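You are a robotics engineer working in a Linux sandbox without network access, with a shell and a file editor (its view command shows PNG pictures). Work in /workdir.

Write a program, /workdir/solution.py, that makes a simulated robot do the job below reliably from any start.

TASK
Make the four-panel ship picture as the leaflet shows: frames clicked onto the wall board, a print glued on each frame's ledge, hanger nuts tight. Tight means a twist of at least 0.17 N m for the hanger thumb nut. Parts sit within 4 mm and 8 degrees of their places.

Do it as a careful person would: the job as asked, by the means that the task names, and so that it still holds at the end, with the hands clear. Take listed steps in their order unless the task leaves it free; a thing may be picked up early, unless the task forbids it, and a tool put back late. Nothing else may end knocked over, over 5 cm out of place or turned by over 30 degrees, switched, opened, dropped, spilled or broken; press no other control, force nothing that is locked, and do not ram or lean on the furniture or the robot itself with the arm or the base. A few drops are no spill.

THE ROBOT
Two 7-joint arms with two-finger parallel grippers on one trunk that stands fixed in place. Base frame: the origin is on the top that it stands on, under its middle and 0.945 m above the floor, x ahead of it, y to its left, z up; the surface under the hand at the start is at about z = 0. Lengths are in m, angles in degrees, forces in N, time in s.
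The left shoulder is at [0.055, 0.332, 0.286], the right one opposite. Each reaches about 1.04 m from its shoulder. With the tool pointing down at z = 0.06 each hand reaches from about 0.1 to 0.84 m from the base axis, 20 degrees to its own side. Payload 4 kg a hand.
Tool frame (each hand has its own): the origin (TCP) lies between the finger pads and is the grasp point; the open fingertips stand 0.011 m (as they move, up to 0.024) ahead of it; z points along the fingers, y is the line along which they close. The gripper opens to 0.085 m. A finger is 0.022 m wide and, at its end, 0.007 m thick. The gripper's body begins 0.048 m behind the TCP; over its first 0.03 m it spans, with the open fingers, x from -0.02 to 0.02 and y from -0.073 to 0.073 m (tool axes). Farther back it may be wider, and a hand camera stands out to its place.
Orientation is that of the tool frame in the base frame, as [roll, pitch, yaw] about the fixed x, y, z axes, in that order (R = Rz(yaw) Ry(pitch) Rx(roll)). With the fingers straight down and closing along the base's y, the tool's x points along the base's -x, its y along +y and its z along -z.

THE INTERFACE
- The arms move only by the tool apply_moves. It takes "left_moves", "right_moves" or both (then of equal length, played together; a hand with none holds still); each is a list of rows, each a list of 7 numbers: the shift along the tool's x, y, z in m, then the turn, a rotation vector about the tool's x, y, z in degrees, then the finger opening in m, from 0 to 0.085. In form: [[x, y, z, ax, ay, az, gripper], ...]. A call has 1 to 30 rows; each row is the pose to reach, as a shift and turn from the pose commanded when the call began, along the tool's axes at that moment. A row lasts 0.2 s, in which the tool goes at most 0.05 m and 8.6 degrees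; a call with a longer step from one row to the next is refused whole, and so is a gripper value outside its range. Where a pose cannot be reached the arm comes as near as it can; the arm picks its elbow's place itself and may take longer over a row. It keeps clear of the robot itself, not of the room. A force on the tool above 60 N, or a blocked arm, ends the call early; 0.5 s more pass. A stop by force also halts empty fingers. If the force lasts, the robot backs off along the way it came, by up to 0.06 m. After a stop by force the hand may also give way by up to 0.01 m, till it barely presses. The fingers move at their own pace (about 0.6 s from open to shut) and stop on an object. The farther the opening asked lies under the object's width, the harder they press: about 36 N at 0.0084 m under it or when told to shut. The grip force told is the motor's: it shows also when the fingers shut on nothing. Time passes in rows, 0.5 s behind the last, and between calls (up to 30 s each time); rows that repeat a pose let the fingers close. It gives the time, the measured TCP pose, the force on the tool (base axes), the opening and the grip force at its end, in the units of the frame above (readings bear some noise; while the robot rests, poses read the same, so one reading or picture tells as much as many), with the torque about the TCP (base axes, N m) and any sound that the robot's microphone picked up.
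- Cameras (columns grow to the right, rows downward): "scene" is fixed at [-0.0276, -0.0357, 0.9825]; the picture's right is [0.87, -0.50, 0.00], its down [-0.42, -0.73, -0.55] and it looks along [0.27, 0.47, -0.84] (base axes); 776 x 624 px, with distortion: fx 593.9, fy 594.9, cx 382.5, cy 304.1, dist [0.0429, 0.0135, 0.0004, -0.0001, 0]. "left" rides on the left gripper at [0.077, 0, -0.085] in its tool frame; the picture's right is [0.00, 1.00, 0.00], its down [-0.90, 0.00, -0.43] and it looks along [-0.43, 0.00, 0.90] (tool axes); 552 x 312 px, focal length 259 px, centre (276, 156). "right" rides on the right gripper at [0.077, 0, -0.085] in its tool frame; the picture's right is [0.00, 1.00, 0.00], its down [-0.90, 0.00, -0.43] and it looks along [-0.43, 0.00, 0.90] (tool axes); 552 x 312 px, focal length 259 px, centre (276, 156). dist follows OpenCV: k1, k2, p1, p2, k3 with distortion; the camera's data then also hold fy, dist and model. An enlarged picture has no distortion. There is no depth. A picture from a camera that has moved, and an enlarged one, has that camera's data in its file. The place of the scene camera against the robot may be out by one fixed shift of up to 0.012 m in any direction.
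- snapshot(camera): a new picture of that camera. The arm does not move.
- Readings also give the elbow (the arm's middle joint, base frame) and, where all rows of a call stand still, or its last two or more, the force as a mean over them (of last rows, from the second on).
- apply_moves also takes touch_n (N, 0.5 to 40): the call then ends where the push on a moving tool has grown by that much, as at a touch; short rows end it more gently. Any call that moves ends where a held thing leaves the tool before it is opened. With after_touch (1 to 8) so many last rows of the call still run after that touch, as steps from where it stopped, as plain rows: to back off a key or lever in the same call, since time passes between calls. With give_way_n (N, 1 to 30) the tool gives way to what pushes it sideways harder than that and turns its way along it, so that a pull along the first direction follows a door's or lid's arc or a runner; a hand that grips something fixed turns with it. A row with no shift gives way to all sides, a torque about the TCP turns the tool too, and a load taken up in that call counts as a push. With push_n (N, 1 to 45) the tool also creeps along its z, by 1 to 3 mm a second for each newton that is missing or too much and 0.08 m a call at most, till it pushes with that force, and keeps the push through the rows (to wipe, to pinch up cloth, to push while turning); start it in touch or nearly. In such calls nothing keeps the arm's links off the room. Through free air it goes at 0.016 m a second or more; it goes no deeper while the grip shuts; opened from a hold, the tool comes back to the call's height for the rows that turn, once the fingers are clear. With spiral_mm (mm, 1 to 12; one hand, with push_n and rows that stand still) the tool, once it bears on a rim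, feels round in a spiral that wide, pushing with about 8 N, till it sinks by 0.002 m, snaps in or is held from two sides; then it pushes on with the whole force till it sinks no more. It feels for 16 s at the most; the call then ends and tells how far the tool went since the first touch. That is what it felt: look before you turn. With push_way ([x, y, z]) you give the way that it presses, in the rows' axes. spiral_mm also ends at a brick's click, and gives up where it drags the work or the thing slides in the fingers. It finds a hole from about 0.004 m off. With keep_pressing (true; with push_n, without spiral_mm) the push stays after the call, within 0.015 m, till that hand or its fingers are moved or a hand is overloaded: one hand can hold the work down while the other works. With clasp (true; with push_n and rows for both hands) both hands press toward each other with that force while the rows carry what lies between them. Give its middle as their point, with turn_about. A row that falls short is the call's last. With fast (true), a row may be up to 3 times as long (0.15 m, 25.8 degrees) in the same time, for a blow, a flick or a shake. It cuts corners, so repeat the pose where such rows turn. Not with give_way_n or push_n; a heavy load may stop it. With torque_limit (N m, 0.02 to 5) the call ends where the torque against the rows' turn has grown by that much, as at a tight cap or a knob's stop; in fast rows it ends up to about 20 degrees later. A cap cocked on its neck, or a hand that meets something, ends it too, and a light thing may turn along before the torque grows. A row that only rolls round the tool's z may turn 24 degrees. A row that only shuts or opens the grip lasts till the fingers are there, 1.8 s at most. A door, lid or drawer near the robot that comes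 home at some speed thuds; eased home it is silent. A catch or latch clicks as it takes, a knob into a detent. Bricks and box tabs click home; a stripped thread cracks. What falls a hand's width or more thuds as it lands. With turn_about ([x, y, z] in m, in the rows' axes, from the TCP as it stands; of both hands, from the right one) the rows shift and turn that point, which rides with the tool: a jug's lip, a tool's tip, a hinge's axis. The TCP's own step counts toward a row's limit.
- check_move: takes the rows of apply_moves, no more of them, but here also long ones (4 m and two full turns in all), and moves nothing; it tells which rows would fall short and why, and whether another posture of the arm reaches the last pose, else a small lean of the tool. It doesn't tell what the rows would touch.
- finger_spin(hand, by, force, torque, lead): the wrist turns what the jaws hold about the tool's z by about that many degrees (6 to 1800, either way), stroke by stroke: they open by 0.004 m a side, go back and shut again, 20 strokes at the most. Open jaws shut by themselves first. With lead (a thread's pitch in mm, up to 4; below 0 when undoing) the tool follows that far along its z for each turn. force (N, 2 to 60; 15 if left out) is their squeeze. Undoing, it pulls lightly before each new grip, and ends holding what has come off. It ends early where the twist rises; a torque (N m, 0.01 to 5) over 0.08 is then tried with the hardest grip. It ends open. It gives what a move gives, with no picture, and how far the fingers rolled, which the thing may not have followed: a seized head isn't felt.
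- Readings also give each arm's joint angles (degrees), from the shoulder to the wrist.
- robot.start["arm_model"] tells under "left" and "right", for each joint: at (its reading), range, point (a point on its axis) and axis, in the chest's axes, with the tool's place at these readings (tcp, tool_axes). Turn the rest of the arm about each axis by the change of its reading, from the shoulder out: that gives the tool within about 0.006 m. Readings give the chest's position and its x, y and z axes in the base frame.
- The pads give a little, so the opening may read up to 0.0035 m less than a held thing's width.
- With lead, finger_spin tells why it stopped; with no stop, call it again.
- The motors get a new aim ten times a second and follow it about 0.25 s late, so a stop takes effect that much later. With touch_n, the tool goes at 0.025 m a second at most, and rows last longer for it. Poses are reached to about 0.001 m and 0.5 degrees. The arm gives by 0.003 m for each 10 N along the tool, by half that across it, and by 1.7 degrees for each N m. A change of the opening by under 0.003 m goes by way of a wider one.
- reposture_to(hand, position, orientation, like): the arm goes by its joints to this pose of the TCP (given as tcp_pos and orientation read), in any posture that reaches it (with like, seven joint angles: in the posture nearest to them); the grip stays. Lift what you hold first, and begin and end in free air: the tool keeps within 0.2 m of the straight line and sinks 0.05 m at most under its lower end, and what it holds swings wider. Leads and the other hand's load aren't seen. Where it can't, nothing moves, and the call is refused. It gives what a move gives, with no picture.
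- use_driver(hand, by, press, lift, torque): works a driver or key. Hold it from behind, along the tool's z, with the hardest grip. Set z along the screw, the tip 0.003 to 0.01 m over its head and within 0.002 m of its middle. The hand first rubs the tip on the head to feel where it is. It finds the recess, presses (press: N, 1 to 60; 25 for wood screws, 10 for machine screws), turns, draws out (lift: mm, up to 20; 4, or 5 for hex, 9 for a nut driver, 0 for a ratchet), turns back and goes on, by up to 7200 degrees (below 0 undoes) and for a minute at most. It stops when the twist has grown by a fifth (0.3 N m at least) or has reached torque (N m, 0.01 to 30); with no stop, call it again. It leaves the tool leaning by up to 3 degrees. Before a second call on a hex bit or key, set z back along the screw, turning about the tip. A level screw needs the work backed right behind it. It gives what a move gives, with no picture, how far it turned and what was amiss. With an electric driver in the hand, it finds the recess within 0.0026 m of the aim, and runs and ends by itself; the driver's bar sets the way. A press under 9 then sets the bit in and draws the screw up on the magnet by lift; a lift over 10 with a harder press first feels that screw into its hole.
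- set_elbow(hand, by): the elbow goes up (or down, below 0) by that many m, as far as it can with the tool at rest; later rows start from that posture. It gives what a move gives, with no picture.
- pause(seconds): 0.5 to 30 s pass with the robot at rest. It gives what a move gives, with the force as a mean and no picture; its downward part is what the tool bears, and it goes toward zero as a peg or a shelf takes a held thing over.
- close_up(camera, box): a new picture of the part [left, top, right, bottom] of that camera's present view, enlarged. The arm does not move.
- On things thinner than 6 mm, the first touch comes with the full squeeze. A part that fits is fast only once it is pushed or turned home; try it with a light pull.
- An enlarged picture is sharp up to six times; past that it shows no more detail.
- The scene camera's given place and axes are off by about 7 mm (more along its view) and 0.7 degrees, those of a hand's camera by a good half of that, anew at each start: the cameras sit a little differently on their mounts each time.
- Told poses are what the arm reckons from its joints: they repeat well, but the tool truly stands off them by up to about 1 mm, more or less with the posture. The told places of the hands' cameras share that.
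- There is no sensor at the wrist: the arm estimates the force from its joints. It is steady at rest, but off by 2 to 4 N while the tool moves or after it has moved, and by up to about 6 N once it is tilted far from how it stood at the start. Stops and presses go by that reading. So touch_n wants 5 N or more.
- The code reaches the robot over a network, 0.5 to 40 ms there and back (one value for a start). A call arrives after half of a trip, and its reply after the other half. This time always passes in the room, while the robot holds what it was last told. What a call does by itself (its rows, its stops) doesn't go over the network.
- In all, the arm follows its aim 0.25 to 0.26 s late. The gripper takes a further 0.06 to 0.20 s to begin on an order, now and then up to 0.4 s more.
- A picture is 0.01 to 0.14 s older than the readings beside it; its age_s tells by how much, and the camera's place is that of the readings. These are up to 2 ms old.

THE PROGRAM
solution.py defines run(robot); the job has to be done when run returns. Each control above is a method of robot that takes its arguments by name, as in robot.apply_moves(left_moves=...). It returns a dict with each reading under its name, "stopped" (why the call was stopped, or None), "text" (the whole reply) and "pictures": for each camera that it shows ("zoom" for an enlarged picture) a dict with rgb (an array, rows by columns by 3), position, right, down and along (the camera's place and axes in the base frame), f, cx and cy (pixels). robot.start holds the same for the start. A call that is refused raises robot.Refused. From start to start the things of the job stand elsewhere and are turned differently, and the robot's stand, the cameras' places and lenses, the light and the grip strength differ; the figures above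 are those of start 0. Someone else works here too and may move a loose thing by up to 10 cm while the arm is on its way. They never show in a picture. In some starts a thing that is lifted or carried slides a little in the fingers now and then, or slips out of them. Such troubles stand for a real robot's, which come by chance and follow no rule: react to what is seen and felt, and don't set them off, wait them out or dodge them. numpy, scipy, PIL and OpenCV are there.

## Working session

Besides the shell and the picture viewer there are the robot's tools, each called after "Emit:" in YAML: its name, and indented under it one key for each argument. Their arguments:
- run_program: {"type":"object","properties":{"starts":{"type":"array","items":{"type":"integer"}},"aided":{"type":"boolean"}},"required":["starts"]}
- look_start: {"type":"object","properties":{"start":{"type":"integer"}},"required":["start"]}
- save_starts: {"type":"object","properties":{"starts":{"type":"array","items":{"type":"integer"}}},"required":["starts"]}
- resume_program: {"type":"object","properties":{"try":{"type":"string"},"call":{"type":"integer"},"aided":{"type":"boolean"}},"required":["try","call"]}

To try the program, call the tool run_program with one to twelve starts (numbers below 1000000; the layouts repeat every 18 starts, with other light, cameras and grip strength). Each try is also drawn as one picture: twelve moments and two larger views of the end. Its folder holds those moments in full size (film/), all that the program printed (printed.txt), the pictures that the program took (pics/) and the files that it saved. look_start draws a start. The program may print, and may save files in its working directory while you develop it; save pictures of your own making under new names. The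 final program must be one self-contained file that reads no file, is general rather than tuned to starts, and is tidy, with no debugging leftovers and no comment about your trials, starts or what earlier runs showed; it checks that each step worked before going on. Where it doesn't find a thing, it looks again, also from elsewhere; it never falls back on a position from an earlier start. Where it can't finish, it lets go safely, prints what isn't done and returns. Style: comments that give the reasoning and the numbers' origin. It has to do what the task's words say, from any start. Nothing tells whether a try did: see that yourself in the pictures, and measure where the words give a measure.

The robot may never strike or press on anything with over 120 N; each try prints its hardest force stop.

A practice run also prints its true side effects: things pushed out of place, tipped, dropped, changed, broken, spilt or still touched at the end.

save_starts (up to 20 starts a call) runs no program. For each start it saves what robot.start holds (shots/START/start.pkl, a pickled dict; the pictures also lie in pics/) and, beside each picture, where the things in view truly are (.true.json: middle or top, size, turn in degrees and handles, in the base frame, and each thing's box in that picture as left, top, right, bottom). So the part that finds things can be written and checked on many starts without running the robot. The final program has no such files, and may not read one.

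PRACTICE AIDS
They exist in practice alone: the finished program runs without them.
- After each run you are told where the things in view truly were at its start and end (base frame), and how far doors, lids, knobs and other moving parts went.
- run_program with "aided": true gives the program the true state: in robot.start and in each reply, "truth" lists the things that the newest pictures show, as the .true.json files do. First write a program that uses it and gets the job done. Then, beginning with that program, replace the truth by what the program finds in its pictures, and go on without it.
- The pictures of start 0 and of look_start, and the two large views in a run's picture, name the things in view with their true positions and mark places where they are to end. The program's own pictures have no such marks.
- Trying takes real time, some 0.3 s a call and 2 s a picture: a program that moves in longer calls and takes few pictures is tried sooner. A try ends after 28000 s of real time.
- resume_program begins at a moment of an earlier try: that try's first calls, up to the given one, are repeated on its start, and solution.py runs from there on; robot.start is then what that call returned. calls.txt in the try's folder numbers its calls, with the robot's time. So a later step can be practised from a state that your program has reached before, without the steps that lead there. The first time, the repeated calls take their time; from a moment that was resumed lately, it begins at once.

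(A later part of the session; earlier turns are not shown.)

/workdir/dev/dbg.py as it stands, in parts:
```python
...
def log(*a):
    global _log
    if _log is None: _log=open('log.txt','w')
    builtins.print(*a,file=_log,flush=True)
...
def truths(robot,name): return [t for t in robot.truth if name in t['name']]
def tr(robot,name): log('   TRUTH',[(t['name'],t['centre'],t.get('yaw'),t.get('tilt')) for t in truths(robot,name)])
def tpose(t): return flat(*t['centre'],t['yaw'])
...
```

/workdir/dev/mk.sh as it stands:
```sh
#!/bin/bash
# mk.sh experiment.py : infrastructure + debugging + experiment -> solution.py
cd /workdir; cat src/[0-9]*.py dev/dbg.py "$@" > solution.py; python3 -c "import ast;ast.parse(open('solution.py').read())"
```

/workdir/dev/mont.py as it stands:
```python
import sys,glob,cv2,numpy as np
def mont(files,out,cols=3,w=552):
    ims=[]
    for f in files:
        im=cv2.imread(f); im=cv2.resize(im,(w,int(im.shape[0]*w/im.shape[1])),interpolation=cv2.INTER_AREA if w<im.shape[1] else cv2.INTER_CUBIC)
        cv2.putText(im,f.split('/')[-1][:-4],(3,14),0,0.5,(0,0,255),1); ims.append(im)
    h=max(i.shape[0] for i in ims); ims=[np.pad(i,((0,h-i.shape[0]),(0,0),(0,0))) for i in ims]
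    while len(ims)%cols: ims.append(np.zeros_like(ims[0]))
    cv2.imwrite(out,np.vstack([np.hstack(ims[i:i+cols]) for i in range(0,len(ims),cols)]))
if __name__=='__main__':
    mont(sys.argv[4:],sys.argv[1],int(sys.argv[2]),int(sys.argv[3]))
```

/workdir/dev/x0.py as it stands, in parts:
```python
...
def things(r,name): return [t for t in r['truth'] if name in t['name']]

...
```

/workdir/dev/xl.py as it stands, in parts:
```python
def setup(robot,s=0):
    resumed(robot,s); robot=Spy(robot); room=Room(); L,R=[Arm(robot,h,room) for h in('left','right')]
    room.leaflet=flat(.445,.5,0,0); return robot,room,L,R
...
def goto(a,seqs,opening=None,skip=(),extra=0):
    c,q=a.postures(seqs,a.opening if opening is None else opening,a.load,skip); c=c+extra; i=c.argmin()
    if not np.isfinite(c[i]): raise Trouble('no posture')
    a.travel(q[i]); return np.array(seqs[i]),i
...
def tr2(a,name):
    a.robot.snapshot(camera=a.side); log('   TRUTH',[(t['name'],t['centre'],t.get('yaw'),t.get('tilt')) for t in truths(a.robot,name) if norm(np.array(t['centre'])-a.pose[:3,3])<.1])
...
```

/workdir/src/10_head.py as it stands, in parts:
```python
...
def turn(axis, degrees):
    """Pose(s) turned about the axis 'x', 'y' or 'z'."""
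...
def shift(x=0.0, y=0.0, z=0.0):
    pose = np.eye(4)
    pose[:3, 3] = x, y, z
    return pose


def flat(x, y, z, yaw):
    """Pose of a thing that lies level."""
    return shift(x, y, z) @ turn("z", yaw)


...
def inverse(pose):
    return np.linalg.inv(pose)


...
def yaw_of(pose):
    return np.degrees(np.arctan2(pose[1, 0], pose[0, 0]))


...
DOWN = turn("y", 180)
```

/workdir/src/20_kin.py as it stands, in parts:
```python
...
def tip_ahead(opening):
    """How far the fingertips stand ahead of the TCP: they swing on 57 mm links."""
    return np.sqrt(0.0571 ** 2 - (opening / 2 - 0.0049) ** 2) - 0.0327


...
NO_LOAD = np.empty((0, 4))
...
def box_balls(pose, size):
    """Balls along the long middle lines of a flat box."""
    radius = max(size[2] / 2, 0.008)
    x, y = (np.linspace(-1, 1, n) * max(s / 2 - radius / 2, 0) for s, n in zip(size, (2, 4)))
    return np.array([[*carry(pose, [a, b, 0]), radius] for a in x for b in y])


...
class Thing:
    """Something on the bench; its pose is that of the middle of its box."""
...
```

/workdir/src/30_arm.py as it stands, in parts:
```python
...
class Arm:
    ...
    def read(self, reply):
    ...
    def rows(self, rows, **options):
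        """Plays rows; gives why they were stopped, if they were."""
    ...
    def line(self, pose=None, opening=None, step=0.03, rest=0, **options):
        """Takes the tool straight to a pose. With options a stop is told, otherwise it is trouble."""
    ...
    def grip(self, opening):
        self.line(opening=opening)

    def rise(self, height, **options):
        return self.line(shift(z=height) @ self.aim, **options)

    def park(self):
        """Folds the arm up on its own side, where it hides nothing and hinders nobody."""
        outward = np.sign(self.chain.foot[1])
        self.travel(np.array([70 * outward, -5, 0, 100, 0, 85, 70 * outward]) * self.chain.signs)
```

```bash
cd /workdir; d=$(ls -d runs/* | tail -1); cat $d/log.txt | grep -v "repost\|snapshot" | sed 's/ q=\[[^]]*\]//' | cut -c1-190 | head -70
```

```text
  #2 l t=287 apply_ 4r[-0.3, 0.2, 79.9, -0.0, -0.0, 0.0, 70.0]  p=[481.8, 129.8, 37.6] f=[-0.6, 0.1, 1.0] w=69.8 gf=0.0 
  #3 l t=288 apply_ 1r[0.0, -0.0, -0.0, 0.0, 0.0, 0.0, 54.0]  p=[481.9, 129.9, 37.7] f=[-1.2, -0.5, 0.7] w=58.1 gf=11.5 
  #4 l t=289 apply_ 4r[0.0, 0.0, -10.0, 0.0, 0.0, 0.0, 54.0]  p=[481.5, 130.0, 48.3] f=[0.0, -0.7, 0.0] w=58.1 gf=11.6 
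   TRUTH [('rock print', [0.482, 0.13, 0.031], -92.0, 1), ('stern print', [0.479, 0.04, 0.021], -92.0, 0)]
  #6 l t=290 apply_ 3r[0.0, 0.0, -70.0, 0.0, 0.0, 0.0, 54.0]  p=[482.3, 129.9, 118.2] f=[0.4, -0.8, -1.1] w=58.1 gf=11.1 
  #10 l t=300 apply_ 4r[-0.3, -0.1, 63.9, -0.0, -0.0, 0.0, 54.0]  p=[227.7, 850.9, 47.4] f=[-0.2, -0.2, 0.6] w=58.1 gf=11.7 
   TRUTH [('rock print', [0.228, 0.851, 0.031], 57.0, 1)]
  #12 l t=302 apply_ 6r[-0.0, -0.0, 12.0, -0.0, 0.0, 0.0, 54.0] {'touch_n': 5} p=[227.6, 850.8, 40.7] f=[0.3, -1.7, 0.8] w=58.1 gf=11.7 ["stopped in row 6 (left hand): the force on the tool 
   TRUTH [('rock print', [0.228, 0.851, 0.024], 57.0, 1)]
  #14 l t=302 apply_ 1r[0.0, -0.0, 0.0, 0.0, -0.0, -0.0, 64.0]  p=[227.6, 850.8, 40.6] f=[-0.1, -1.4, 0.4] w=64.4 gf=0.1 
  #15 l t=304 apply_ 2r[0.1, 0.0, -30.0, 0.0, -0.0, -0.0, 64.0]  p=[228.0, 851.2, 71.3] f=[-0.2, -0.2, 1.4] w=64.4 gf=0.0 
   TRUTH [('rock print', [0.228, 0.851, 0.02], 57.0, 0)]
  #17 l t=305 apply_ 2r[0.1, 0.0, -40.0, 0.0, -0.0, -0.0, 64.0]  p=[228.0, 850.9, 110.9] f=[0.5, -1.8, 0.3] w=64.4 gf=0.1 
  #21 l t=314 apply_ 4r[-0.3, 0.1, 79.9, 0.0, -0.0, -0.0, 70.0]  p=[318.8, 135.2, 39.4] f=[-0.4, -0.6, 0.3] w=70.6 gf=0.1 
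  #22 l t=315 apply_ 1r[0.0, -0.0, 0.0, 0.0, 0.0, 0.0, 54.0]  p=[318.5, 135.0, 38.8] f=[-2.1, -0.6, 1.0] w=58.1 gf=13.6 
  #23 l t=317 apply_ 4r[0.0, 0.0, -10.0, 0.0, 0.0, 0.0, 54.0]  p=[318.6, 134.9, 49.1] f=[-0.9, -1.5, -0.2] w=58.1 gf=13.7 
   TRUTH [('bow print', [0.318, 0.135, 0.032], -92.0, 1), ('wave print', [0.315, 0.045, 0.021], -92.0, 0)]
  #25 l t=318 apply_ 3r[0.0, 0.0, -70.0, 0.0, 0.0, 0.0, 54.0]  p=[318.0, 135.0, 118.7] f=[-1.0, 0.1, -1.8] w=58.1 gf=13.5 
  #30 l t=330 apply_ 4r[-0.1, -0.3, 63.9, 0.0, 0.0, 0.0, 54.0]  p=[494.8, 796.4, 48.3] f=[0.1, -0.1, -0.2] w=58.1 gf=14.0 
   TRUTH [('bow print', [0.496, 0.797, 0.031], 94.0, 1)]
  #32 l t=332 apply_ 6r[-0.0, 0.0, 12.0, 0.0, -0.0, -0.0, 54.0] {'touch_n': 5} p=[495.2, 797.3, 40.8] f=[0.5, -0.4, 1.5] w=58.1 gf=13.5 ["stopped in row 6 (left hand): the force on the tool 
   TRUTH [('bow print', [0.496, 0.797, 0.024], 94.0, 1)]
  #34 l t=333 apply_ 1r[0.0, -0.0, 0.0, 0.0, 0.0, -0.0, 64.0]  p=[495.1, 797.3, 40.6] f=[-0.5, -0.3, 1.8] w=64.4 gf=0.0 
  #35 l t=334 apply_ 2r[0.0, -0.0, -30.0, 0.0, 0.0, -0.0, 64.0]  p=[494.9, 797.3, 70.9] f=[-0.1, 2.2, 1.8] w=64.4 gf=0.1 
   TRUTH [('bow print', [0.496, 0.797, 0.02], 94.0, 0)]
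  #37 l t=335 apply_ 2r[0.0, 0.0, -40.0, 0.0, 0.0, -0.0, 64.0]  p=[494.3, 796.5, 110.4] f=[-0.7, -0.4, -0.4] w=64.4 gf=0.2 
  #38 l t=366 pause  {'seconds': 30} p=[494.5, 796.7, 110.5] f=[-0.1, -1.5, 0.4] w=64.4 gf=0.0 
MARK
  #40 l t=371 apply_ 4r[-0.3, -0.1, 79.9, 0.0, -0.0, 0.0, 85.0]  p=[227.8, 851.1, 24.4] f=[-1.5, 0.3, -0.5] w=85.0 gf=0.1 
  #41 l t=373 apply_ 1r[-0.0, 0.0, 0.0, 0.0, -0.0, 0.0, 0.0]  p=[227.9, 851.2, 24.8] f=[-0.8, -0.7, 1.9] w=73.3 gf=35.7 
  #42 l t=374 apply_ 3r[0.0, 0.0, -80.0, -0.0, 0.0, -0.0, 0.0]  p=[227.9, 850.6, 103.5] f=[0.4, -0.1, -0.9] w=73.3 gf=35.8 
tool z [0.0742 0.2472 0.9661]
  #45 l t=383 apply_ 5r[0.0, -0.0, 0.0, 0.0, 0.0, 0.0, 0.0]  p=[144.0, 596.7, 1155.7] f=[-3.8, 1.7, 1.0] w=73.3 gf=36.3 
   TRUTH [('rock print', [0.144, 0.598, 1.161], -92.0, 165)]
   TRUTH [('small box frame', [0.145, 0.6, 1.17], 88.0, 165)]
   TRUTH [('rock print', [0.227, 0.851, 0.098], 57.0, 1)]
  #51 l t=391 apply_ 3r[0.4, 0.2, 79.4, -0.3, -0.2, 0.1, 0.0]  p=[227.7, 851.2, 24.8] f=[-0.1, 0.0, 2.3] w=73.3 gf=35.8 
  #52 l t=392 apply_ 1r[0.0, 0.0, 0.0, 0.0, 0.0, -0.0, 85.0]  p=[227.9, 851.0, 23.7] f=[0.3, 0.3, 1.3] w=85.0 gf=0.1 
  #53 l t=393 apply_ 3r[0.0, 0.0, -80.0, 0.0, 0.0, -0.0, 85.0]  p=[228.2, 851.1, 104.6] f=[0.2, 0.2, -0.4] w=85.0 gf=0.2 
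  #55 l t=398 apply_ 4r[-0.1, -0.3, 79.9, -0.0, -0.0, 0.0, 85.0]  p=[495.0, 797.3, 23.0] f=[0.5, 0.0, 1.5] w=85.0 gf=0.2 
  #56 l t=400 apply_ 1r[0.0, 0.0, 0.0, 0.0, 0.0, 0.0, 0.0]  p=[494.8, 797.2, 23.1] f=[0.4, 0.1, 0.9] w=72.9 gf=36.2 
  #57 l t=401 apply_ 3r[0.0, 0.0, -80.0, 0.0, 0.0, 0.0, 0.0]  p=[495.1, 797.0, 103.2] f=[-0.7, -1.9, -1.9] w=72.9 gf=35.8 
tool z [0.1797 0.1883 0.9655]
  #61 l t=410 apply_ 5r[0.0, -0.0, 0.0, 0.0, 0.0, -0.0, 0.0]  p=[250.6, 534.5, 1155.5] f=[-5.1, 2.5, 1.2] w=72.9 gf=35.2 
   TRUTH [('bow print', [0.251, 0.533, 1.16], 179.0, 165)]
   TRUTH [('small box frame', [0.253, 0.536, 1.168], 0.0, 165)]
   TRUTH [('bow print', [0.496, 0.796, 0.099], 94.0, 0)]
  #68 l t=421 apply_ 3r[-0.0, -0.1, 77.5, -0.0, 0.1, -0.2, 0.0]  p=[495.0, 797.1, 25.9] f=[-1.1, -1.7, 0.5] w=72.9 gf=35.4 
  #69 l t=422 apply_ 1r[0.0, -0.0, 0.0, 0.0, -0.0, -0.0, 85.0]  p=[494.8, 797.0, 25.0] f=[-1.2, -1.2, 0.8] w=85.0 gf=0.1 
  #70 l t=423 apply_ 3r[0.0, -0.0, -80.0, -0.0, -0.0, -0.0, 85.0]  p=[494.6, 797.0, 104.5] f=[-0.8, -1.5, -0.6] w=85.0 gf=0.1 
```

```bash
cd /workdir
cat > dev/e3.py <<'E'
def run(robot):
    robot,room,L,R=setup(robot); room.leaflet=flat(.4365,.455,0,0)
    room.things.append(Thing('bottle',shift(.381,.228,.063),(.038,.038,.125)))
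    G=shift(z=-.002+.0003+tip_ahead(.022))@turn('z',90)@DOWN
    X=flat(.171,.74,.002,-70); Y=flat(.413,.62,.016,-90)
    S,i=goto(L,[[shift(z=h)@X@turn('z',r)@G for h in(.08,0)] for r in(180,)])
    G=inverse(X)@S[1]
    L.line(S[1],.04,rest=1); L.grip(.016); L.rise(.01,step=.003); tr2(L,'hanger'); L.rise(.07); L.load=box_balls(inverse(G),(.022,.052,.004))
    S,i=goto(L,[[shift(z=h)@Y@G for h in(.07,0)]])
    L.line(shift(z=.02)@S[1],rest=2); tr2(L,'hanger'); robot.close_up(camera='left',box=[207,150,345,228])
    L.line(shift(z=-.003)@S[1],step=.002,touch_n=5); tr2(L,'hanger')
    L.grip(.035); L.load=NO_LOAD; L.rise(.05); tr2(L,'hanger'); robot.close_up(camera='left',box=[207,120,345,198])
    G=shift(z=-.007+.003+tip_ahead(.024))@DOWN
    X=flat(.186,.298,.007,174)
    S,i=goto(R,[[shift(z=h)@X@turn('z',r)@G for h in(.08,0)] for r in range(0,360,30)])
    R.line(S[1],.045,rest=1); R.grip(.019); R.rise(.08); tr2(R,'nut')
    S,i=goto(R,[[shift(z=h)@flat(.2,.1,.007,r)@G for h in(.08,0)] for r in range(0,360,30)])
    R.line(S[1],rest=1); R.grip(.045); R.rise(.08); tr2(R,'nut'); t=min(truths(robot,'nut'),key=lambda t:t['centre'][1]); R.park()
    X=tpose(t)
    S,i=goto(L,[[shift(z=h)@X@turn('z',r)@G for h in(.08,0)] for r in range(0,360,30)])
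    L.line(S[1],.045,rest=1); L.grip(.019); L.rise(.08); tr2(L,'nut')
    S,i=goto(L,[[shift(z=h)@flat(.409,.62,.037,0)@G for h in(.06,0)]])
    L.line(shift(z=.006)@S[1],rest=2); tr2(L,'nut'); robot.close_up(camera='left',box=[207,150,345,228])
    L.line(shift(z=-.012)@S[1],step=.002,touch_n=5); tr2(L,'nut')
    robot.finger_spin(hand='left',by=90,lead=1.5); log(robot.last['text'].split('\n')[0],robot.last['left_orientation']); L.read(robot.last); tr2(L,'nut')
    robot.finger_spin(hand='left',by=360,lead=1.5); log(robot.last['text'].split('\n')[0],robot.last['left_orientation']); L.read(robot.last); tr2(L,'nut')
E
dev/mk.sh dev/xl.py dev/e3.py; cat > dev/lg.sh <<'E'
#!/bin/bash
d=$(ls -d /workdir/runs/* | tail -1); cat $d/log.txt | grep -v "repost dq=.  p.*\] $\|snapshot\|close_up" | sed 's/ q=\[[^]]*\]//; s/the force on the tool changed by as much.*/TOUCH/; s/stopped in row/row/; s/apply_ //; s/-0\.0,/0,/g; s/ 0\.0,/ 0,/g' | cut -c1-${1:-200} | tail -n ${2:-70}
E
chmod +x dev/lg.sh
```

```text
(no output)
```

Emit:
run_program:
  starts: [0]
  aided: true

```text
start 0: the program crashed; ended at 13 s after 6 calls; force stops 0; side effects: sp hanger1 is still touched; picture: runs/016_start0/film.png
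truly, at the start (base frame, m): wall board middle [0.318, 0.5, 0.015], turned -90.0 degrees; rock print middle [0.482, 0.13, 0.021], turned -92.0 degrees; bow print middle [0.318, 0.135, 0.021], turned -92.0 degrees; stern print middle [0.479, 0.04, 0.021], turned -92.0 degrees; wave print middle [0.315, 0.045, 0.021], turned -92.0 degrees; brass wall hanger middle [0.133, 0.565, 0.002], turned 54.0 degrees; brass wall hanger middle [0.171, 0.74, 0.002], turned -70.0 degrees; small box frame middle [0.228, 0.851, 0.011], turned -123.0 degrees; small box frame middle [0.379, 0.996, 0.011], turned -2.0 degrees; small box frame middle [0.495, 0.797, 0.011], turned -86.0 degrees; small box frame middle [0.505, 0.951, 0.011], turned 4.0 degrees; hanger thumb nut middle [0.134, 0.235, 0.007], turned -34.0 degrees; hanger thumb nut middle [0.186, 0.298, 0.007], turned 174.0 degrees; print rest middle [0.398, 0.087, 0.009], turned -92.0 degrees; small glue bottle middle [0.381, 0.228, 0.063], turned -95.0 degrees; fourth turn button middle [0.336, -0.137, 0.026], turned to 0.0 degrees (shut 0.0, open 110.0)
truly, at the end (base frame, m): wall board middle [0.318, 0.5, 0.015], turned -90.0 degrees; rock print middle [0.482, 0.13, 0.021], turned -92.0 degrees; bow print middle [0.318, 0.135, 0.021], turned -92.0 degrees; stern print middle [0.479, 0.04, 0.021], turned -92.0 degrees; wave print middle [0.315, 0.045, 0.021], turned -92.0 degrees; brass wall hanger middle [0.133, 0.565, 0.002], turned 54.0 degrees; brass wall hanger middle [0.171, 0.74, 0.082], turned -70.0 degrees; small box frame middle [0.228, 0.851, 0.011], turned -123.0 degrees; small box frame middle [0.379, 0.996, 0.011], turned -2.0 degrees; small box frame middle [0.495, 0.797, 0.011], turned -86.0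 degrees; small box frame middle [0.505, 0.951, 0.011], turned 4.0 degrees; hanger thumb nut middle [0.134, 0.235, 0.007], turned -34.0 degrees; hanger thumb nut middle [0.186, 0.298, 0.007], turned 174.0 degrees; hanger rest middle [0.32, 0.732, 0.005], turned 0.0 degrees; print rest middle [0.398, 0.087, 0.009], turned -92.0 degrees; small glue bottle middle [0.381, 0.228, 0.063], turned -95.0 degrees
truly, parts that move: fourth turn button turns from 0 (shut) to 110 (open) degrees: 0 at the start, 0 to 0 on the way, 0 at the end
Traceback (most recent call last):
  File "solution.py", line 507, in run
    S,i=goto(L,[[shift(z=h)@Y@G for h in(.07,0)]])
        ~~~~^^^^^^^^^^^^^^^^^^^^^^^^^^^^^^^^^^^^^^
  File "solution.py", line 463, in goto
    if not np.isfinite(c[i]): raise Trouble('no posture')
                              ^^^^^^^^^^^^^^^^^^^^^^^^^^^
<run_path>.Trouble: no posture
```

```bash
cd /workdir; dev/lg.sh 420 50
```

```text
  #2 l t=9 4r[-0.1, -0.3, 79.9, 0, 0, 0, 40.0]  p=[171.4, 739.8, 23.7] f=[-0.2, 1.1, 0.1] w=41.0 gf=0.0 
  #3 l t=10 1r[0.0, 0, 0, 0, 0, 0, 16.0]  p=[171.2, 739.9, 24.5] f=[0.5, 0.3, 2.2] w=21.8 gf=19.5 
  #4 l t=12 4r[0.0, 0, -10.0, 0, 0, 0, 16.0]  p=[171.1, 740.0, 34.3] f=[0.6, 0.2, -0.9] w=21.8 gf=19.8 
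   TRUTH [('brass wall hanger', [0.171, 0.74, 0.012], -70.0, 0)]
  #6 l t=13 3r[0.0, 0, -70.0, 0, 0, 0, 16.0]  p=[171.0, 740.1, 104.8] f=[-0.1, -1.1, -0.4] w=21.8 gf=19.6 
```

```bash
cd /workdir; sed -i 's/for r in(180,)\])/for r in(0,)])/' dev/e3.py; sed -i 's/c,q=a.postures(seqs,a.opening if opening is None else opening,a.load,skip)/c,q=a.postures(seqs,a.opening if opening is None else opening,NO_LOAD,skip)/' dev/xl.py; dev/mk.sh dev/xl.py dev/e3.py
```

```text
(no output)
```

Emit:
run_program:
  starts: [0]
  aided: true

```text
start 0: the program crashed; ended at 16 s after 16 calls; force stops 0; side effects: none; picture: runs/017_start0/film.png
truly, at the start (base frame, m): wall board middle [0.318, 0.5, 0.015], turned -90.0 degrees; rock print middle [0.482, 0.13, 0.021], turned -92.0 degrees; bow print middle [0.318, 0.135, 0.021], turned -92.0 degrees; stern print middle [0.479, 0.04, 0.021], turned -92.0 degrees; wave print middle [0.315, 0.045, 0.021], turned -92.0 degrees; brass wall hanger middle [0.133, 0.565, 0.002], turned 54.0 degrees; brass wall hanger middle [0.171, 0.74, 0.002], turned -70.0 degrees; small box frame middle [0.228, 0.851, 0.011], turned -123.0 degrees; small box frame middle [0.379, 0.996, 0.011], turned -2.0 degrees; small box frame middle [0.495, 0.797, 0.011], turned -86.0 degrees; small box frame middle [0.505, 0.951, 0.011], turned 4.0 degrees; hanger thumb nut middle [0.134, 0.235, 0.007], turned -34.0 degrees; hanger thumb nut middle [0.186, 0.298, 0.007], turned 174.0 degrees; print rest middle [0.398, 0.087, 0.009], turned -92.0 degrees; small glue bottle middle [0.381, 0.228, 0.063], turned -95.0 degrees; fourth turn button middle [0.336, -0.137, 0.026], turned to 0.0 degrees (shut 0.0, open 110.0)
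truly, at the end (base frame, m): wall board middle [0.318, 0.5, 0.015], turned -90.0 degrees; rock print middle [0.482, 0.13, 0.021], turned -92.0 degrees; bow print middle [0.318, 0.135, 0.021], turned -92.0 degrees; stern print middle [0.479, 0.04, 0.021], turned -92.0 degrees; wave print middle [0.315, 0.045, 0.021], turned -92.0 degrees; brass wall hanger middle [0.133, 0.565, 0.002], turned 54.0 degrees; brass wall hanger middle [0.412, 0.62, 0.016], turned -90.0 degrees; small box frame middle [0.228, 0.851, 0.011], turned -123.0 degrees; small box frame middle [0.379, 0.996, 0.011], turned -2.0 degrees; small box frame middle [0.495, 0.797, 0.011], turned -86.0 degrees; small box frame middle [0.505, 0.951, 0.011], turned 4.0 degrees; hanger thumb nut middle [0.134, 0.235, 0.007], turned -34.0 degrees; hanger thumb nut middle [0.186, 0.298, 0.007], turned 174.0 degrees; hanger rest middle [0.32, 0.732, 0.005], turned 0.0 degrees; ship picture leaflet middle [0.533, 0.455, 0.133], turned -90.0 degrees; print rest middle [0.398, 0.087, 0.009], turned -92.0 degrees
truly, parts that move: fourth turn button turns from 0 (shut) to 110 (open) degrees: 0 at the start, 0 to 0 on the way, 0 at the end
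Traceback (most recent call last):
  File "solution.py", line 513, in run
    S,i=goto(R,[[shift(z=h)@X@turn('z',r)@G for h in(.08,0)] for r in range(0,360,30)])
        ~~~~^^^^^^^^^^^^^^^^^^^^^^^^^^^^^^^^^^^^^^^^^^^^^^^^^^^^^^^^^^^^^^^^^^^^^^^^^^^
  File "solution.py", line 463, in goto
    if not np.isfinite(c[i]): raise Trouble('no posture')
                              ^^^^^^^^^^^^^^^^^^^^^^^^^^^
<run_path>.Trouble: no posture
```

```bash
cd /workdir; dev/lg.sh 420 50 | tail -n +5
```

```text
  #6 l t=7 3r[0, 0, -70.0, 0, 0, 0, 16.0]  p=[171.2, 739.5, 105.0] f=[-0.3, -0.7, -1.2] w=21.8 gf=19.5 
  #8 l t=11 4r[0.1, 0.3, 49.9, 0, 0, 0, 16.0]  p=[412.6, 620.1, 58.5] f=[-0.3, -1.7, -2.3] w=21.8 gf=19.4 
   TRUTH [('brass wall hanger', [0.412, 0.62, 0.036], -90.0, 0)]
  #11 l t=14 12r[0.0, 0, 23.0, 0, 0, 0, 16.0] {'touch_n': 5} p=[412.7, 619.9, 38.3] f=[-0.5, 1.0, 0.2] w=21.8 gf=19.7 ["row 12 (left hand): TOUCH
   TRUTH [('brass wall hanger', [0.412, 0.62, 0.016], -90.0, 0)]
  #13 l t=15 1r[0.0, 0, 0, 0, 0, 0, 35.0]  p=[412.7, 619.9, 38.2] f=[-0.4, 0.3, -0.9] w=35.1 gf=0.1 
  #14 l t=16 2r[0.0, 0.2, -50.0, 0, 0, 0, 35.0]  p=[413.0, 619.8, 88.9] f=[-0.5, -0.7, -1.1] w=35.1 gf=0.1 
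   TRUTH [('brass wall hanger', [0.412, 0.62, 0.016], -90.0, 0)]
```

```bash
cd /workdir; cat > dev/e3.py <<'E'
def GR(r,t,low,w,mid): 
    h=low+.011*abs(np.sin(np.radians(t)))
    return shift(z=mid)@turn('z',r)@turn('y',t)@DOWN@shift(z=(mid-h)/np.cos(np.radians(t))-tip_ahead(w))
def run(robot):
    robot,room,L,R=setup(robot); room.leaflet=flat(.4365,.455,0,0)
    room.things.append(Thing('bottle',shift(.381,.228,.063),(.038,.038,.125))); R.park()
    X=flat(.186,.298,0,174); c=[(r,t) for r in range(0,360,30) for t in(-35,-28,-21,21,28,35)]
    S,i=goto(L,[[shift(z=h)@X@GR(r,t,.001,.024,.007) for h in(.08,0)] for r,t in c],.045,extra=np.array([abs(t) for r,t in c])); log(c[i])
    G=inverse(X)@S[1]
    L.line(S[1],.045,rest=1); L.grip(.019); L.rise(.08); tr2(L,'nut')
    S,i=goto(L,[[shift(z=h)@flat(.25,.75,0,r)@G for h in(.08,0)] for r in range(0,360,30)])
    L.line(S[1],rest=1); L.grip(.045); L.rise(.08); tr2(L,'nut'); t=max(truths(robot,'nut'),key=lambda t:t['centre'][1])
    X=tpose(t); G=shift(z=-.007+.003+tip_ahead(.024))@DOWN
    S,i=goto(L,[[shift(z=h)@X@turn('z',r)@G for h in(.08,0)] for r in range(0,360,30)])
    L.line(S[1],.045,rest=1); L.grip(.019); L.rise(.08); tr2(L,'nut')
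    S,i=goto(L,[[shift(z=h)@flat(.4085,.62,.037,0)@G for h in(.06,0)]])
    L.line(shift(z=.006)@S[1],rest=2); tr2(L,'nut'); robot.close_up(camera='left',box=[207,150,345,228])
    L.line(shift(z=-.012)@S[1],step=.002,touch_n=5); tr2(L,'nut')
    robot.finger_spin(hand='left',by=30,lead=1.5); log(robot.last['left_orientation']); L.read(robot.last); tr2(L,'nut')
E
dev/mk.sh dev/xl.py dev/e3.py
```

```text
(no output)
```

Emit:
resume_program:
  try: "017_start0"
  call: 16
  aided: true

```text
start 0: the program crashed; ended at 44 s after 14 calls; force stops 0; side effects: none; picture: runs/018_start0/film.png
truly, at the start (base frame, m): wall board middle [0.318, 0.5, 0.015], turned -90.0 degrees; rock print middle [0.482, 0.13, 0.021], turned -92.0 degrees; bow print middle [0.318, 0.135, 0.021], turned -92.0 degrees; stern print middle [0.479, 0.04, 0.021], turned -92.0 degrees; wave print middle [0.315, 0.045, 0.021], turned -92.0 degrees; brass wall hanger middle [0.133, 0.565, 0.002], turned 54.0 degrees; brass wall hanger middle [0.171, 0.74, 0.002], turned -70.0 degrees; small box frame middle [0.228, 0.851, 0.011], turned -123.0 degrees; small box frame middle [0.379, 0.996, 0.011], turned -2.0 degrees; small box frame middle [0.495, 0.797, 0.011], turned -86.0 degrees; small box frame middle [0.505, 0.951, 0.011], turned 4.0 degrees; hanger thumb nut middle [0.134, 0.235, 0.007], turned -34.0 degrees; hanger thumb nut middle [0.186, 0.298, 0.007], turned 174.0 degrees; print rest middle [0.398, 0.087, 0.009], turned -92.0 degrees; small glue bottle middle [0.381, 0.228, 0.063], turned -95.0 degrees; fourth turn button middle [0.336, -0.137, 0.026], turned to 0.0 degrees (shut 0.0, open 110.0)
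truly, at the end (base frame, m): wall board middle [0.318, 0.5, 0.015], turned -90.0 degrees; rock print middle [0.482, 0.13, 0.021], turned -92.0 degrees; bow print middle [0.318, 0.135, 0.021], turned -92.0 degrees; stern print middle [0.479, 0.04, 0.021], turned -92.0 degrees; wave print middle [0.315, 0.045, 0.021], turned -92.0 degrees; brass wall hanger middle [0.133, 0.565, 0.002], turned 54.0 degrees; brass wall hanger middle [0.412, 0.62, 0.016], turned -90.0 degrees; small box frame middle [0.228, 0.851, 0.011], turned -123.0 degrees; small box frame middle [0.379, 0.996, 0.011], turned -2.0 degrees; small box frame middle [0.495, 0.797, 0.011], turned -86.0 degrees; small box frame middle [0.505, 0.951, 0.011], turned 4.0 degrees; hanger thumb nut middle [0.134, 0.235, 0.007], turned -34.0 degrees; hanger thumb nut middle [0.176, 0.397, 0.007], turned 171.0 degrees; hanger rest middle [0.324, 0.731, 0.005], turned 0.0 degrees; ship picture leaflet middle [0.533, 0.455, 0.133], turned -90.0 degrees
truly, parts that move: fourth turn button turns from 0 (shut) to 110 (open) degrees: 0 at the start, 0 to 0 on the way, 0 at the end; second turn button turns from 0 (shut) to 110 (open) degrees: 0 at the start, 0 to 0 on the way, 0 at the end
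Traceback (most recent call last):
  File "solution.py", line 512, in run
    S,i=goto(L,[[shift(z=h)@X@turn('z',r)@G for h in(.08,0)] for r in range(0,360,30)])
        ~~~~^^^^^^^^^^^^^^^^^^^^^^^^^^^^^^^^^^^^^^^^^^^^^^^^^^^^^^^^^^^^^^^^^^^^^^^^^^^
  File "solution.py", line 463, in goto
    if not np.isfinite(c[i]): raise Trouble('no posture')
                              ^^^^^^^^^^^^^^^^^^^^^^^^^^^
<run_path>.Trouble: no posture
```

```bash
cd /workdir; dev/lg.sh 460 50; d=$(ls -d runs/* | tail -1); tail -5 $d/calls.txt
```

```text
(0, -28)
  #5 l t=32 4r[37.7, -0.3, 70.6, 0, 0, 0, 45.0]  p=[196.7, 296.8, 27.3] f=[-1.3, -0.6, 0.6] w=45.2 gf=0.1 
  #6 l t=34 1r[0, 0, 0, 0, 0, 0, 19.0]  p=[196.7, 296.8, 27.3] f=[-0.6, -1.0, -0.7] w=19.1 gf=0.1 
  #7 l t=35 3r[-37.6, 0, -70.6, 0, 0, 0, 19.0]  p=[196.1, 296.5, 107.2] f=[0.4, 0.1, 0.4] w=19.1 gf=0.0 
   TRUTH []
  #11 l t=41 4r[37.3, -0.3, 70.6, 0, 0, 0, 19.0]  p=[255.8, 740.6, 27.3] f=[-1.6, -0.2, 1.7] w=19.1 gf=0.1 
  #12 l t=43 1r[0.0, 0, 0, 0, 0, 0, 45.0]  p=[255.7, 740.6, 27.2] f=[-0.5, -0.4, 2.5] w=45.2 gf=0.0 
  #13 l t=44 3r[-37.6, 0, -70.6, 0, 0, 0, 45.0]  p=[255.4, 740.7, 107.7] f=[-2.2, 1.8, 1.0] w=45.2 gf=0.0 
   TRUTH []
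26 40.0 s reposture_to
27 41.4 s apply_moves
28 42.7 s apply_moves
29 43.8 s apply_moves
30 43.8 s snapshot
```

```bash
cd /workdir; sed -i 's/X=flat(.186,.298,0,174)/X=flat(.176,.397,0,171)/; s/flat(.25,.75,0,r)/flat(.12,.7,0,r)/; s/; R.park()$/; L.order=.045/' dev/e3.py; dev/mk.sh dev/xl.py dev/e3.py
```

```text
(no output)
```

Emit:
resume_program:
  try: "018_start0"
  call: 30
  aided: true

```text
start 0: the program ran to its end; ended at 84 s after 23 calls; force stops 0; side effects: none; picture: runs/019_start0/film.png
truly, at the start (base frame, m): wall board middle [0.318, 0.5, 0.015], turned -90.0 degrees; rock print middle [0.482, 0.13, 0.021], turned -92.0 degrees; bow print middle [0.318, 0.135, 0.021], turned -92.0 degrees; stern print middle [0.479, 0.04, 0.021], turned -92.0 degrees; wave print middle [0.315, 0.045, 0.021], turned -92.0 degrees; brass wall hanger middle [0.133, 0.565, 0.002], turned 54.0 degrees; brass wall hanger middle [0.171, 0.74, 0.002], turned -70.0 degrees; small box frame middle [0.228, 0.851, 0.011], turned -123.0 degrees; small box frame middle [0.379, 0.996, 0.011], turned -2.0 degrees; small box frame middle [0.495, 0.797, 0.011], turned -86.0 degrees; small box frame middle [0.505, 0.951, 0.011], turned 4.0 degrees; hanger thumb nut middle [0.134, 0.235, 0.007], turned -34.0 degrees; hanger thumb nut middle [0.186, 0.298, 0.007], turned 174.0 degrees; print rest middle [0.398, 0.087, 0.009], turned -92.0 degrees; small glue bottle middle [0.381, 0.228, 0.063], turned -95.0 degrees; fourth turn button middle [0.336, -0.137, 0.026], turned to 0.0 degrees (shut 0.0, open 110.0)
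truly, at the end (base frame, m): wall board middle [0.318, 0.5, 0.015], turned -90.0 degrees; rock print middle [0.482, 0.13, 0.021], turned -92.0 degrees; bow print middle [0.318, 0.135, 0.021], turned -92.0 degrees; stern print middle [0.479, 0.04, 0.021], turned -92.0 degrees; wave print middle [0.315, 0.045, 0.021], turned -92.0 degrees; brass wall hanger middle [0.133, 0.565, 0.002], turned 54.0 degrees; brass wall hanger middle [0.412, 0.62, 0.016], turned -90.0 degrees; small box frame middle [0.228, 0.851, 0.011], turned -123.0 degrees; small box frame middle [0.379, 0.996, 0.011], turned -2.0 degrees; small box frame middle [0.495, 0.797, 0.011], turned -86.0 degrees; small box frame middle [0.505, 0.951, 0.011], turned 4.0 degrees; hanger thumb nut middle [0.134, 0.235, 0.007], turned -34.0 degrees; hanger thumb nut middle [0.408, 0.62, 0.031], turned -120.0 degrees; hanger rest middle [0.324, 0.731, 0.005], turned 0.0 degrees; ship picture leaflet middle [0.533, 0.455, 0.133], turned -90.0 degrees; small glue bottle middle [0.381, 0.228, 0.063], turned -95.0 degrees
truly, parts that move: fourth turn button turns from 0 (shut) to 110 (open) degrees: 0 at the start, 0 to 0 on the way, 0 at the end; second turn button turns from 0 (shut) to 110 (open) degrees: 0 at the start, 0 to 0 on the way, 0 at the end
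```

```bash
cd /workdir; dev/lg.sh 460 50; d=$(ls -d runs/* | tail -1); tail -5 $d/calls.txt
```

```text
(30, -28)
  #2 l t=49 4r[37.7, -0.3, 70.6, 0, 0, 0, 45.0]  p=[185.9, 400.4, 27.2] f=[0.1, 0.5, 0.8] w=45.2 gf=0.0 
  #3 l t=51 1r[0.0, 0, 0, 0, 0, 0, 19.0]  p=[186.0, 400.4, 27.1] f=[-0.2, 0, 1.0] w=24.2 gf=17.0 
  #4 l t=52 3r[-37.6, 0, -70.6, 0, 0, 0, 19.0]  p=[186.1, 400.6, 107.2] f=[0.9, 2.7, 0.1] w=23.0 gf=15.3 
   TRUTH [('hanger thumb nut', [0.177, 0.397, 0.087], 179.0, 0)]
  #7 l t=56 4r[37.4, -0.3, 70.6, 0, 0, 0, 19.0]  p=[129.7, 694.7, 27.4] f=[0.0, -0.3, 0.6] w=23.0 gf=15.6 
  #8 l t=57 1r[0.0, 0, 0, 0, 0, 0, 45.0]  p=[129.7, 694.7, 27.3] f=[-1.5, -0.5, 0.9] w=45.6 gf=0.1 
  #9 l t=58 3r[-37.6, 0, -70.6, 0, 0, 0, 45.0]  p=[129.3, 694.2, 108.2] f=[-0.9, 0.2, -0.5] w=45.6 gf=0.1 
   TRUTH []
  #12 l t=63 4r[-0.1, -0.3, 79.9, 0, 0, 0, 45.0]  p=[120.7, 699.5, 27.1] f=[-1.0, 0.5, 1.2] w=45.6 gf=0.1 
  #13 l t=64 1r[0.0, 0, 0, 0, 0, 0, 19.0]  p=[120.7, 699.5, 27.1] f=[0.6, 0.5, 0.6] w=25.4 gf=20.1 
  #14 l t=65 3r[0.0, 0, -80.0, 0, 0, 0, 19.0]  p=[121.3, 699.9, 107.2] f=[0.1, 0.4, 0.3] w=25.4 gf=19.8 
   TRUTH [('hanger thumb nut', [0.121, 0.7, 0.088], 128.0, 2)]
  #17 l t=76 4r[0.1, 0.3, 53.9, 0, 0, 0, 19.0]  p=[408.3, 619.4, 62.9] f=[0.8, 0.9, 0.5] w=25.4 gf=19.8 
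   TRUTH [('hanger thumb nut', [0.408, 0.62, 0.043], -90.0, 2)]
  #20 l t=78 9r[0.0, 0, 18.0, 0, 0, 0, 19.0] {'touch_n': 5} p=[408.6, 619.6, 50.8] f=[0.2, -0.3, 1.4] w=25.0 gf=19.7 ["row 8 (left hand): TOUCH
   TRUTH [('hanger thumb nut', [0.408, 0.62, 0.031], -90.0, 0)]
  #22 l t=84 finger  {'by': 30, 'lead': 1.5} p=[408.5, 619.6, 50.7] f=[0.0, 0.1, -0.7] w=37.8 gf=0.1 ['fingers rolled: 30.0', 'strokes: 1']
[179.9, -0.1, 150.1]
   TRUTH [('hanger thumb nut', [0.408, 0.62, 0.031], -120.0, 0)]
49 76.2 s close_up
50 78.4 s apply_moves
51 78.4 s snapshot
52 83.5 s finger_spin
53 83.6 s snapshot
```

```bash
cd /workdir; cat > dev/e4.py <<'E'
def run(robot):
    robot,room,L,R=setup(robot)
    for kw in (dict(by=120,lead=1.5),dict(by=360,lead=1.5),dict(by=1800,lead=1.5,torque=.25),dict(by=1800,lead=1.5,torque=.25)):
        robot.finger_spin(hand='left',**kw); log(robot.last['left_orientation'],robot.last['left_ft_torque']); L.read(robot.last); tr2(L,'nut'); tr(robot,'board');tr(robot,'wall hanger')
E
dev/mk.sh dev/xl.py dev/e4.py; python3 dev/mont.py v/m.png 2 700 $(ls runs/017_start0/pics/*zoom*.png runs/019_start0/pics/*zoom*.png) $(ls runs/019_start0/pics/*left.png | tail -1)
```

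```text
(no output)
```

Emit:
resume_program:
  try: "019_start0"
  call: 53
  aided: true

```text
start 0: the program ran to its end; ended at 263 s after 8 calls; force stops 0; side effects: none; picture: runs/020_start0/film.png
truly, at the start (base frame, m): wall board middle [0.318, 0.5, 0.015], turned -90.0 degrees; rock print middle [0.482, 0.13, 0.021], turned -92.0 degrees; bow print middle [0.318, 0.135, 0.021], turned -92.0 degrees; stern print middle [0.479, 0.04, 0.021], turned -92.0 degrees; wave print middle [0.315, 0.045, 0.021], turned -92.0 degrees; brass wall hanger middle [0.133, 0.565, 0.002], turned 54.0 degrees; brass wall hanger middle [0.171, 0.74, 0.002], turned -70.0 degrees; small box frame middle [0.228, 0.851, 0.011], turned -123.0 degrees; small box frame middle [0.379, 0.996, 0.011], turned -2.0 degrees; small box frame middle [0.495, 0.797, 0.011], turned -86.0 degrees; small box frame middle [0.505, 0.951, 0.011], turned 4.0 degrees; hanger thumb nut middle [0.134, 0.235, 0.007], turned -34.0 degrees; hanger thumb nut middle [0.186, 0.298, 0.007], turned 174.0 degrees; print rest middle [0.398, 0.087, 0.009], turned -92.0 degrees; small glue bottle middle [0.381, 0.228, 0.063], turned -95.0 degrees; fourth turn button middle [0.336, -0.137, 0.026], turned to 0.0 degrees (shut 0.0, open 110.0)
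truly, at the end (base frame, m): wall board middle [0.318, 0.5, 0.015], turned -90.0 degrees; rock print middle [0.482, 0.13, 0.021], turned -92.0 degrees; bow print middle [0.318, 0.135, 0.021], turned -92.0 degrees; stern print middle [0.479, 0.04, 0.021], turned -92.0 degrees; wave print middle [0.315, 0.045, 0.021], turned -92.0 degrees; brass wall hanger middle [0.133, 0.565, 0.002], turned 54.0 degrees; brass wall hanger middle [0.412, 0.619, 0.016], turned -91.0 degrees; small box frame middle [0.228, 0.851, 0.011], turned -123.0 degrees; small box frame middle [0.379, 0.996, 0.011], turned -2.0 degrees; small box frame middle [0.495, 0.797, 0.011], turned -86.0 degrees; small box frame middle [0.505, 0.951, 0.011], turned 4.0 degrees; hanger thumb nut middle [0.134, 0.235, 0.007], turned -34.0 degrees; hanger thumb nut middle [0.408, 0.62, 0.025], turned -108.0 degrees; hanger rest middle [0.324, 0.731, 0.005], turned 0.0 degrees; ship picture leaflet middle [0.533, 0.455, 0.133], turned -90.0 degrees; small glue bottle middle [0.381, 0.228, 0.063], turned -95.0 degrees
truly, parts that move: fourth turn button turns from 0 (shut) to 110 (open) degrees: 0 at the start, 0 to 0 on the way, 0 at the end
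```

```bash
cd /workdir; dev/lg.sh 560 50
```

```text
  #1 l t=92 finger  {'by': 120, 'lead': 1.5} p=[408.1, 619.9, 50.3] f=[0.0, 0.2, 1.0] w=37.8 gf=0.0 ['fingers rolled: 120.0', 'strokes: 2']
[-179.9, 0.1, 30.1] [0.04, -0.21, -0.07]
   TRUTH [('hanger thumb nut', [0.408, 0.62, 0.031], 120.0, 0)]
   TRUTH [('wall board', [0.318, 0.5, 0.015], -90.0, 0)]
   TRUTH [('brass wall hanger', [0.133, 0.565, 0.002], 54.0, 0), ('brass wall hanger', [0.412, 0.62, 0.016], -90.0, 0)]
  #3 l t=114 finger  {'by': 360, 'lead': 1.5} p=[408.1, 619.7, 50.0] f=[-0.1, -1.4, -0.1] w=37.8 gf=0.1 ['fingers rolled: 360.0', 'strokes: 3']
[-179.6, 0.4, -150.2] [0.24, -0.07, -0.11]
   TRUTH [('hanger thumb nut', [0.408, 0.62, 0.03], 120.0, 0)]
   TRUTH [('wall board', [0.318, 0.5, 0.015], -90.0, 0)]
   TRUTH [('brass wall hanger', [0.133, 0.565, 0.002], 54.0, 0), ('brass wall hanger', [0.412, 0.62, 0.016], -90.0, 0)]
  #5 l t=186 finger  {'by': 1800, 'lead': 1.5, 'torque': 0.25} p=[408.4, 619.8, 48.3] f=[-0.2, 0.2, -0.1] w=37.8 gf=0.0 ['fingers rolled: 920.0', 'strokes: 6']
[-179.5, -0.6, -170.5] [0.05, -0.12, -0.1]
   TRUTH [('hanger thumb nut', [0.408, 0.62, 0.027], -79.0, 0)]
   TRUTH [('wall board', [0.318, 0.5, 0.015], -90.0, 0)]
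   TRUTH [('brass wall hanger', [0.133, 0.565, 0.002], 54.0, 0), ('brass wall hanger', [0.412, 0.62, 0.016], -90.0, 0)]
  #7 l t=263 finger  {'by': 1800, 'lead': 1.5, 'torque': 0.25} p=[408.2, 619.9, 47.0] f=[-0.6, -1.0, 0.2] w=37.1 gf=0.0 ['fingers rolled: 727.0', 'strokes: 7', 'stopped: the twist at the wrist rose to the torque asked for']
[178.9, 0.2, -40.0] [0.18, -0.19, -0.07]
   TRUTH [('hanger thumb nut', [0.408, 0.62, 0.025], -108.0, 0)]
   TRUTH [('wall board', [0.318, 0.5, 0.015], -90.0, 0)]
   TRUTH [('brass wall hanger', [0.133, 0.565, 0.002], 54.0, 0), ('brass wall hanger', [0.412, 0.619, 0.016], -91.0, 0)]
```

View /workdir/v/m.png

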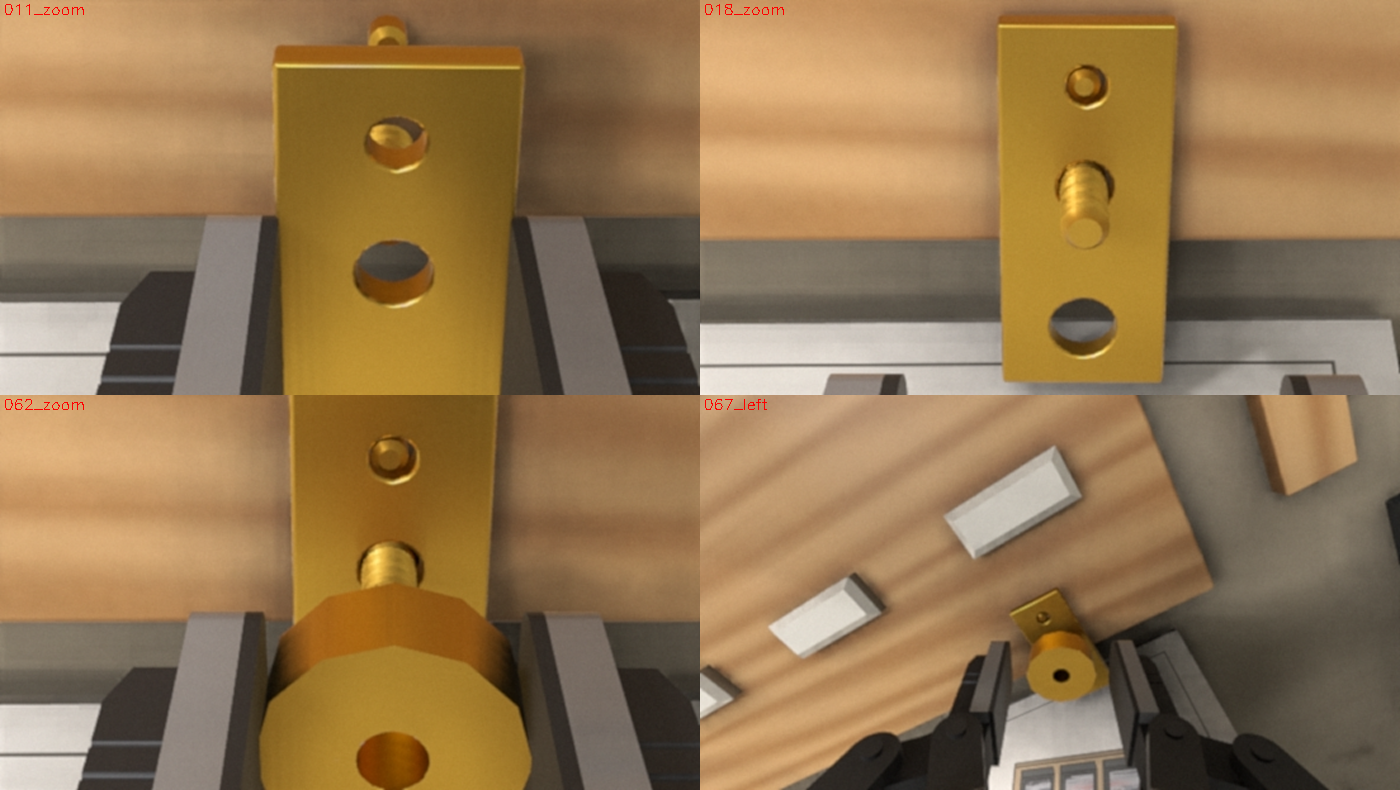

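```bash
cd /workdir
cat > dev/e4.py <<'E'
def roll(a,deg,dz,step=20,**kw):
    n=int(abs(deg)/step-.01)+1
    return a.rows([[0,0,dz*(i+1)/n,0,0,deg*(i+1)/n,a.order] for i in range(n)],**kw)
def run(robot):
    robot,room,L,R=setup(robot); L.order=.034
    def show(s): log('     ',s,'yaw %.1f'%yaw_of(L.pose),'aim %.1f'%yaw_of(L.aim),robot.last['left_ft_torque'])
    roll(L,-105,0); show('back')
    for i in range(16):
        L.grip(.018); st=roll(L,150,.0004,torque_limit=.15); show('turn')
        if st: break
        L.grip(.034); roll(L,-150,0); show('back')
        if i%5==0: tr2(L,'nut')
    tr2(L,'nut'); L.grip(.034); L.line(shift(.4085,.62,L.aim[2,3])@DOWN); show('mid'); L.grip(0); show('grip')
    for i in range(10):
        roll(L,3,0); show('step'); tr2(L,'nut'); tr(robot,'board')
E
dev/mk.sh dev/xl.py dev/e4.py
```

```text
(no output)
```

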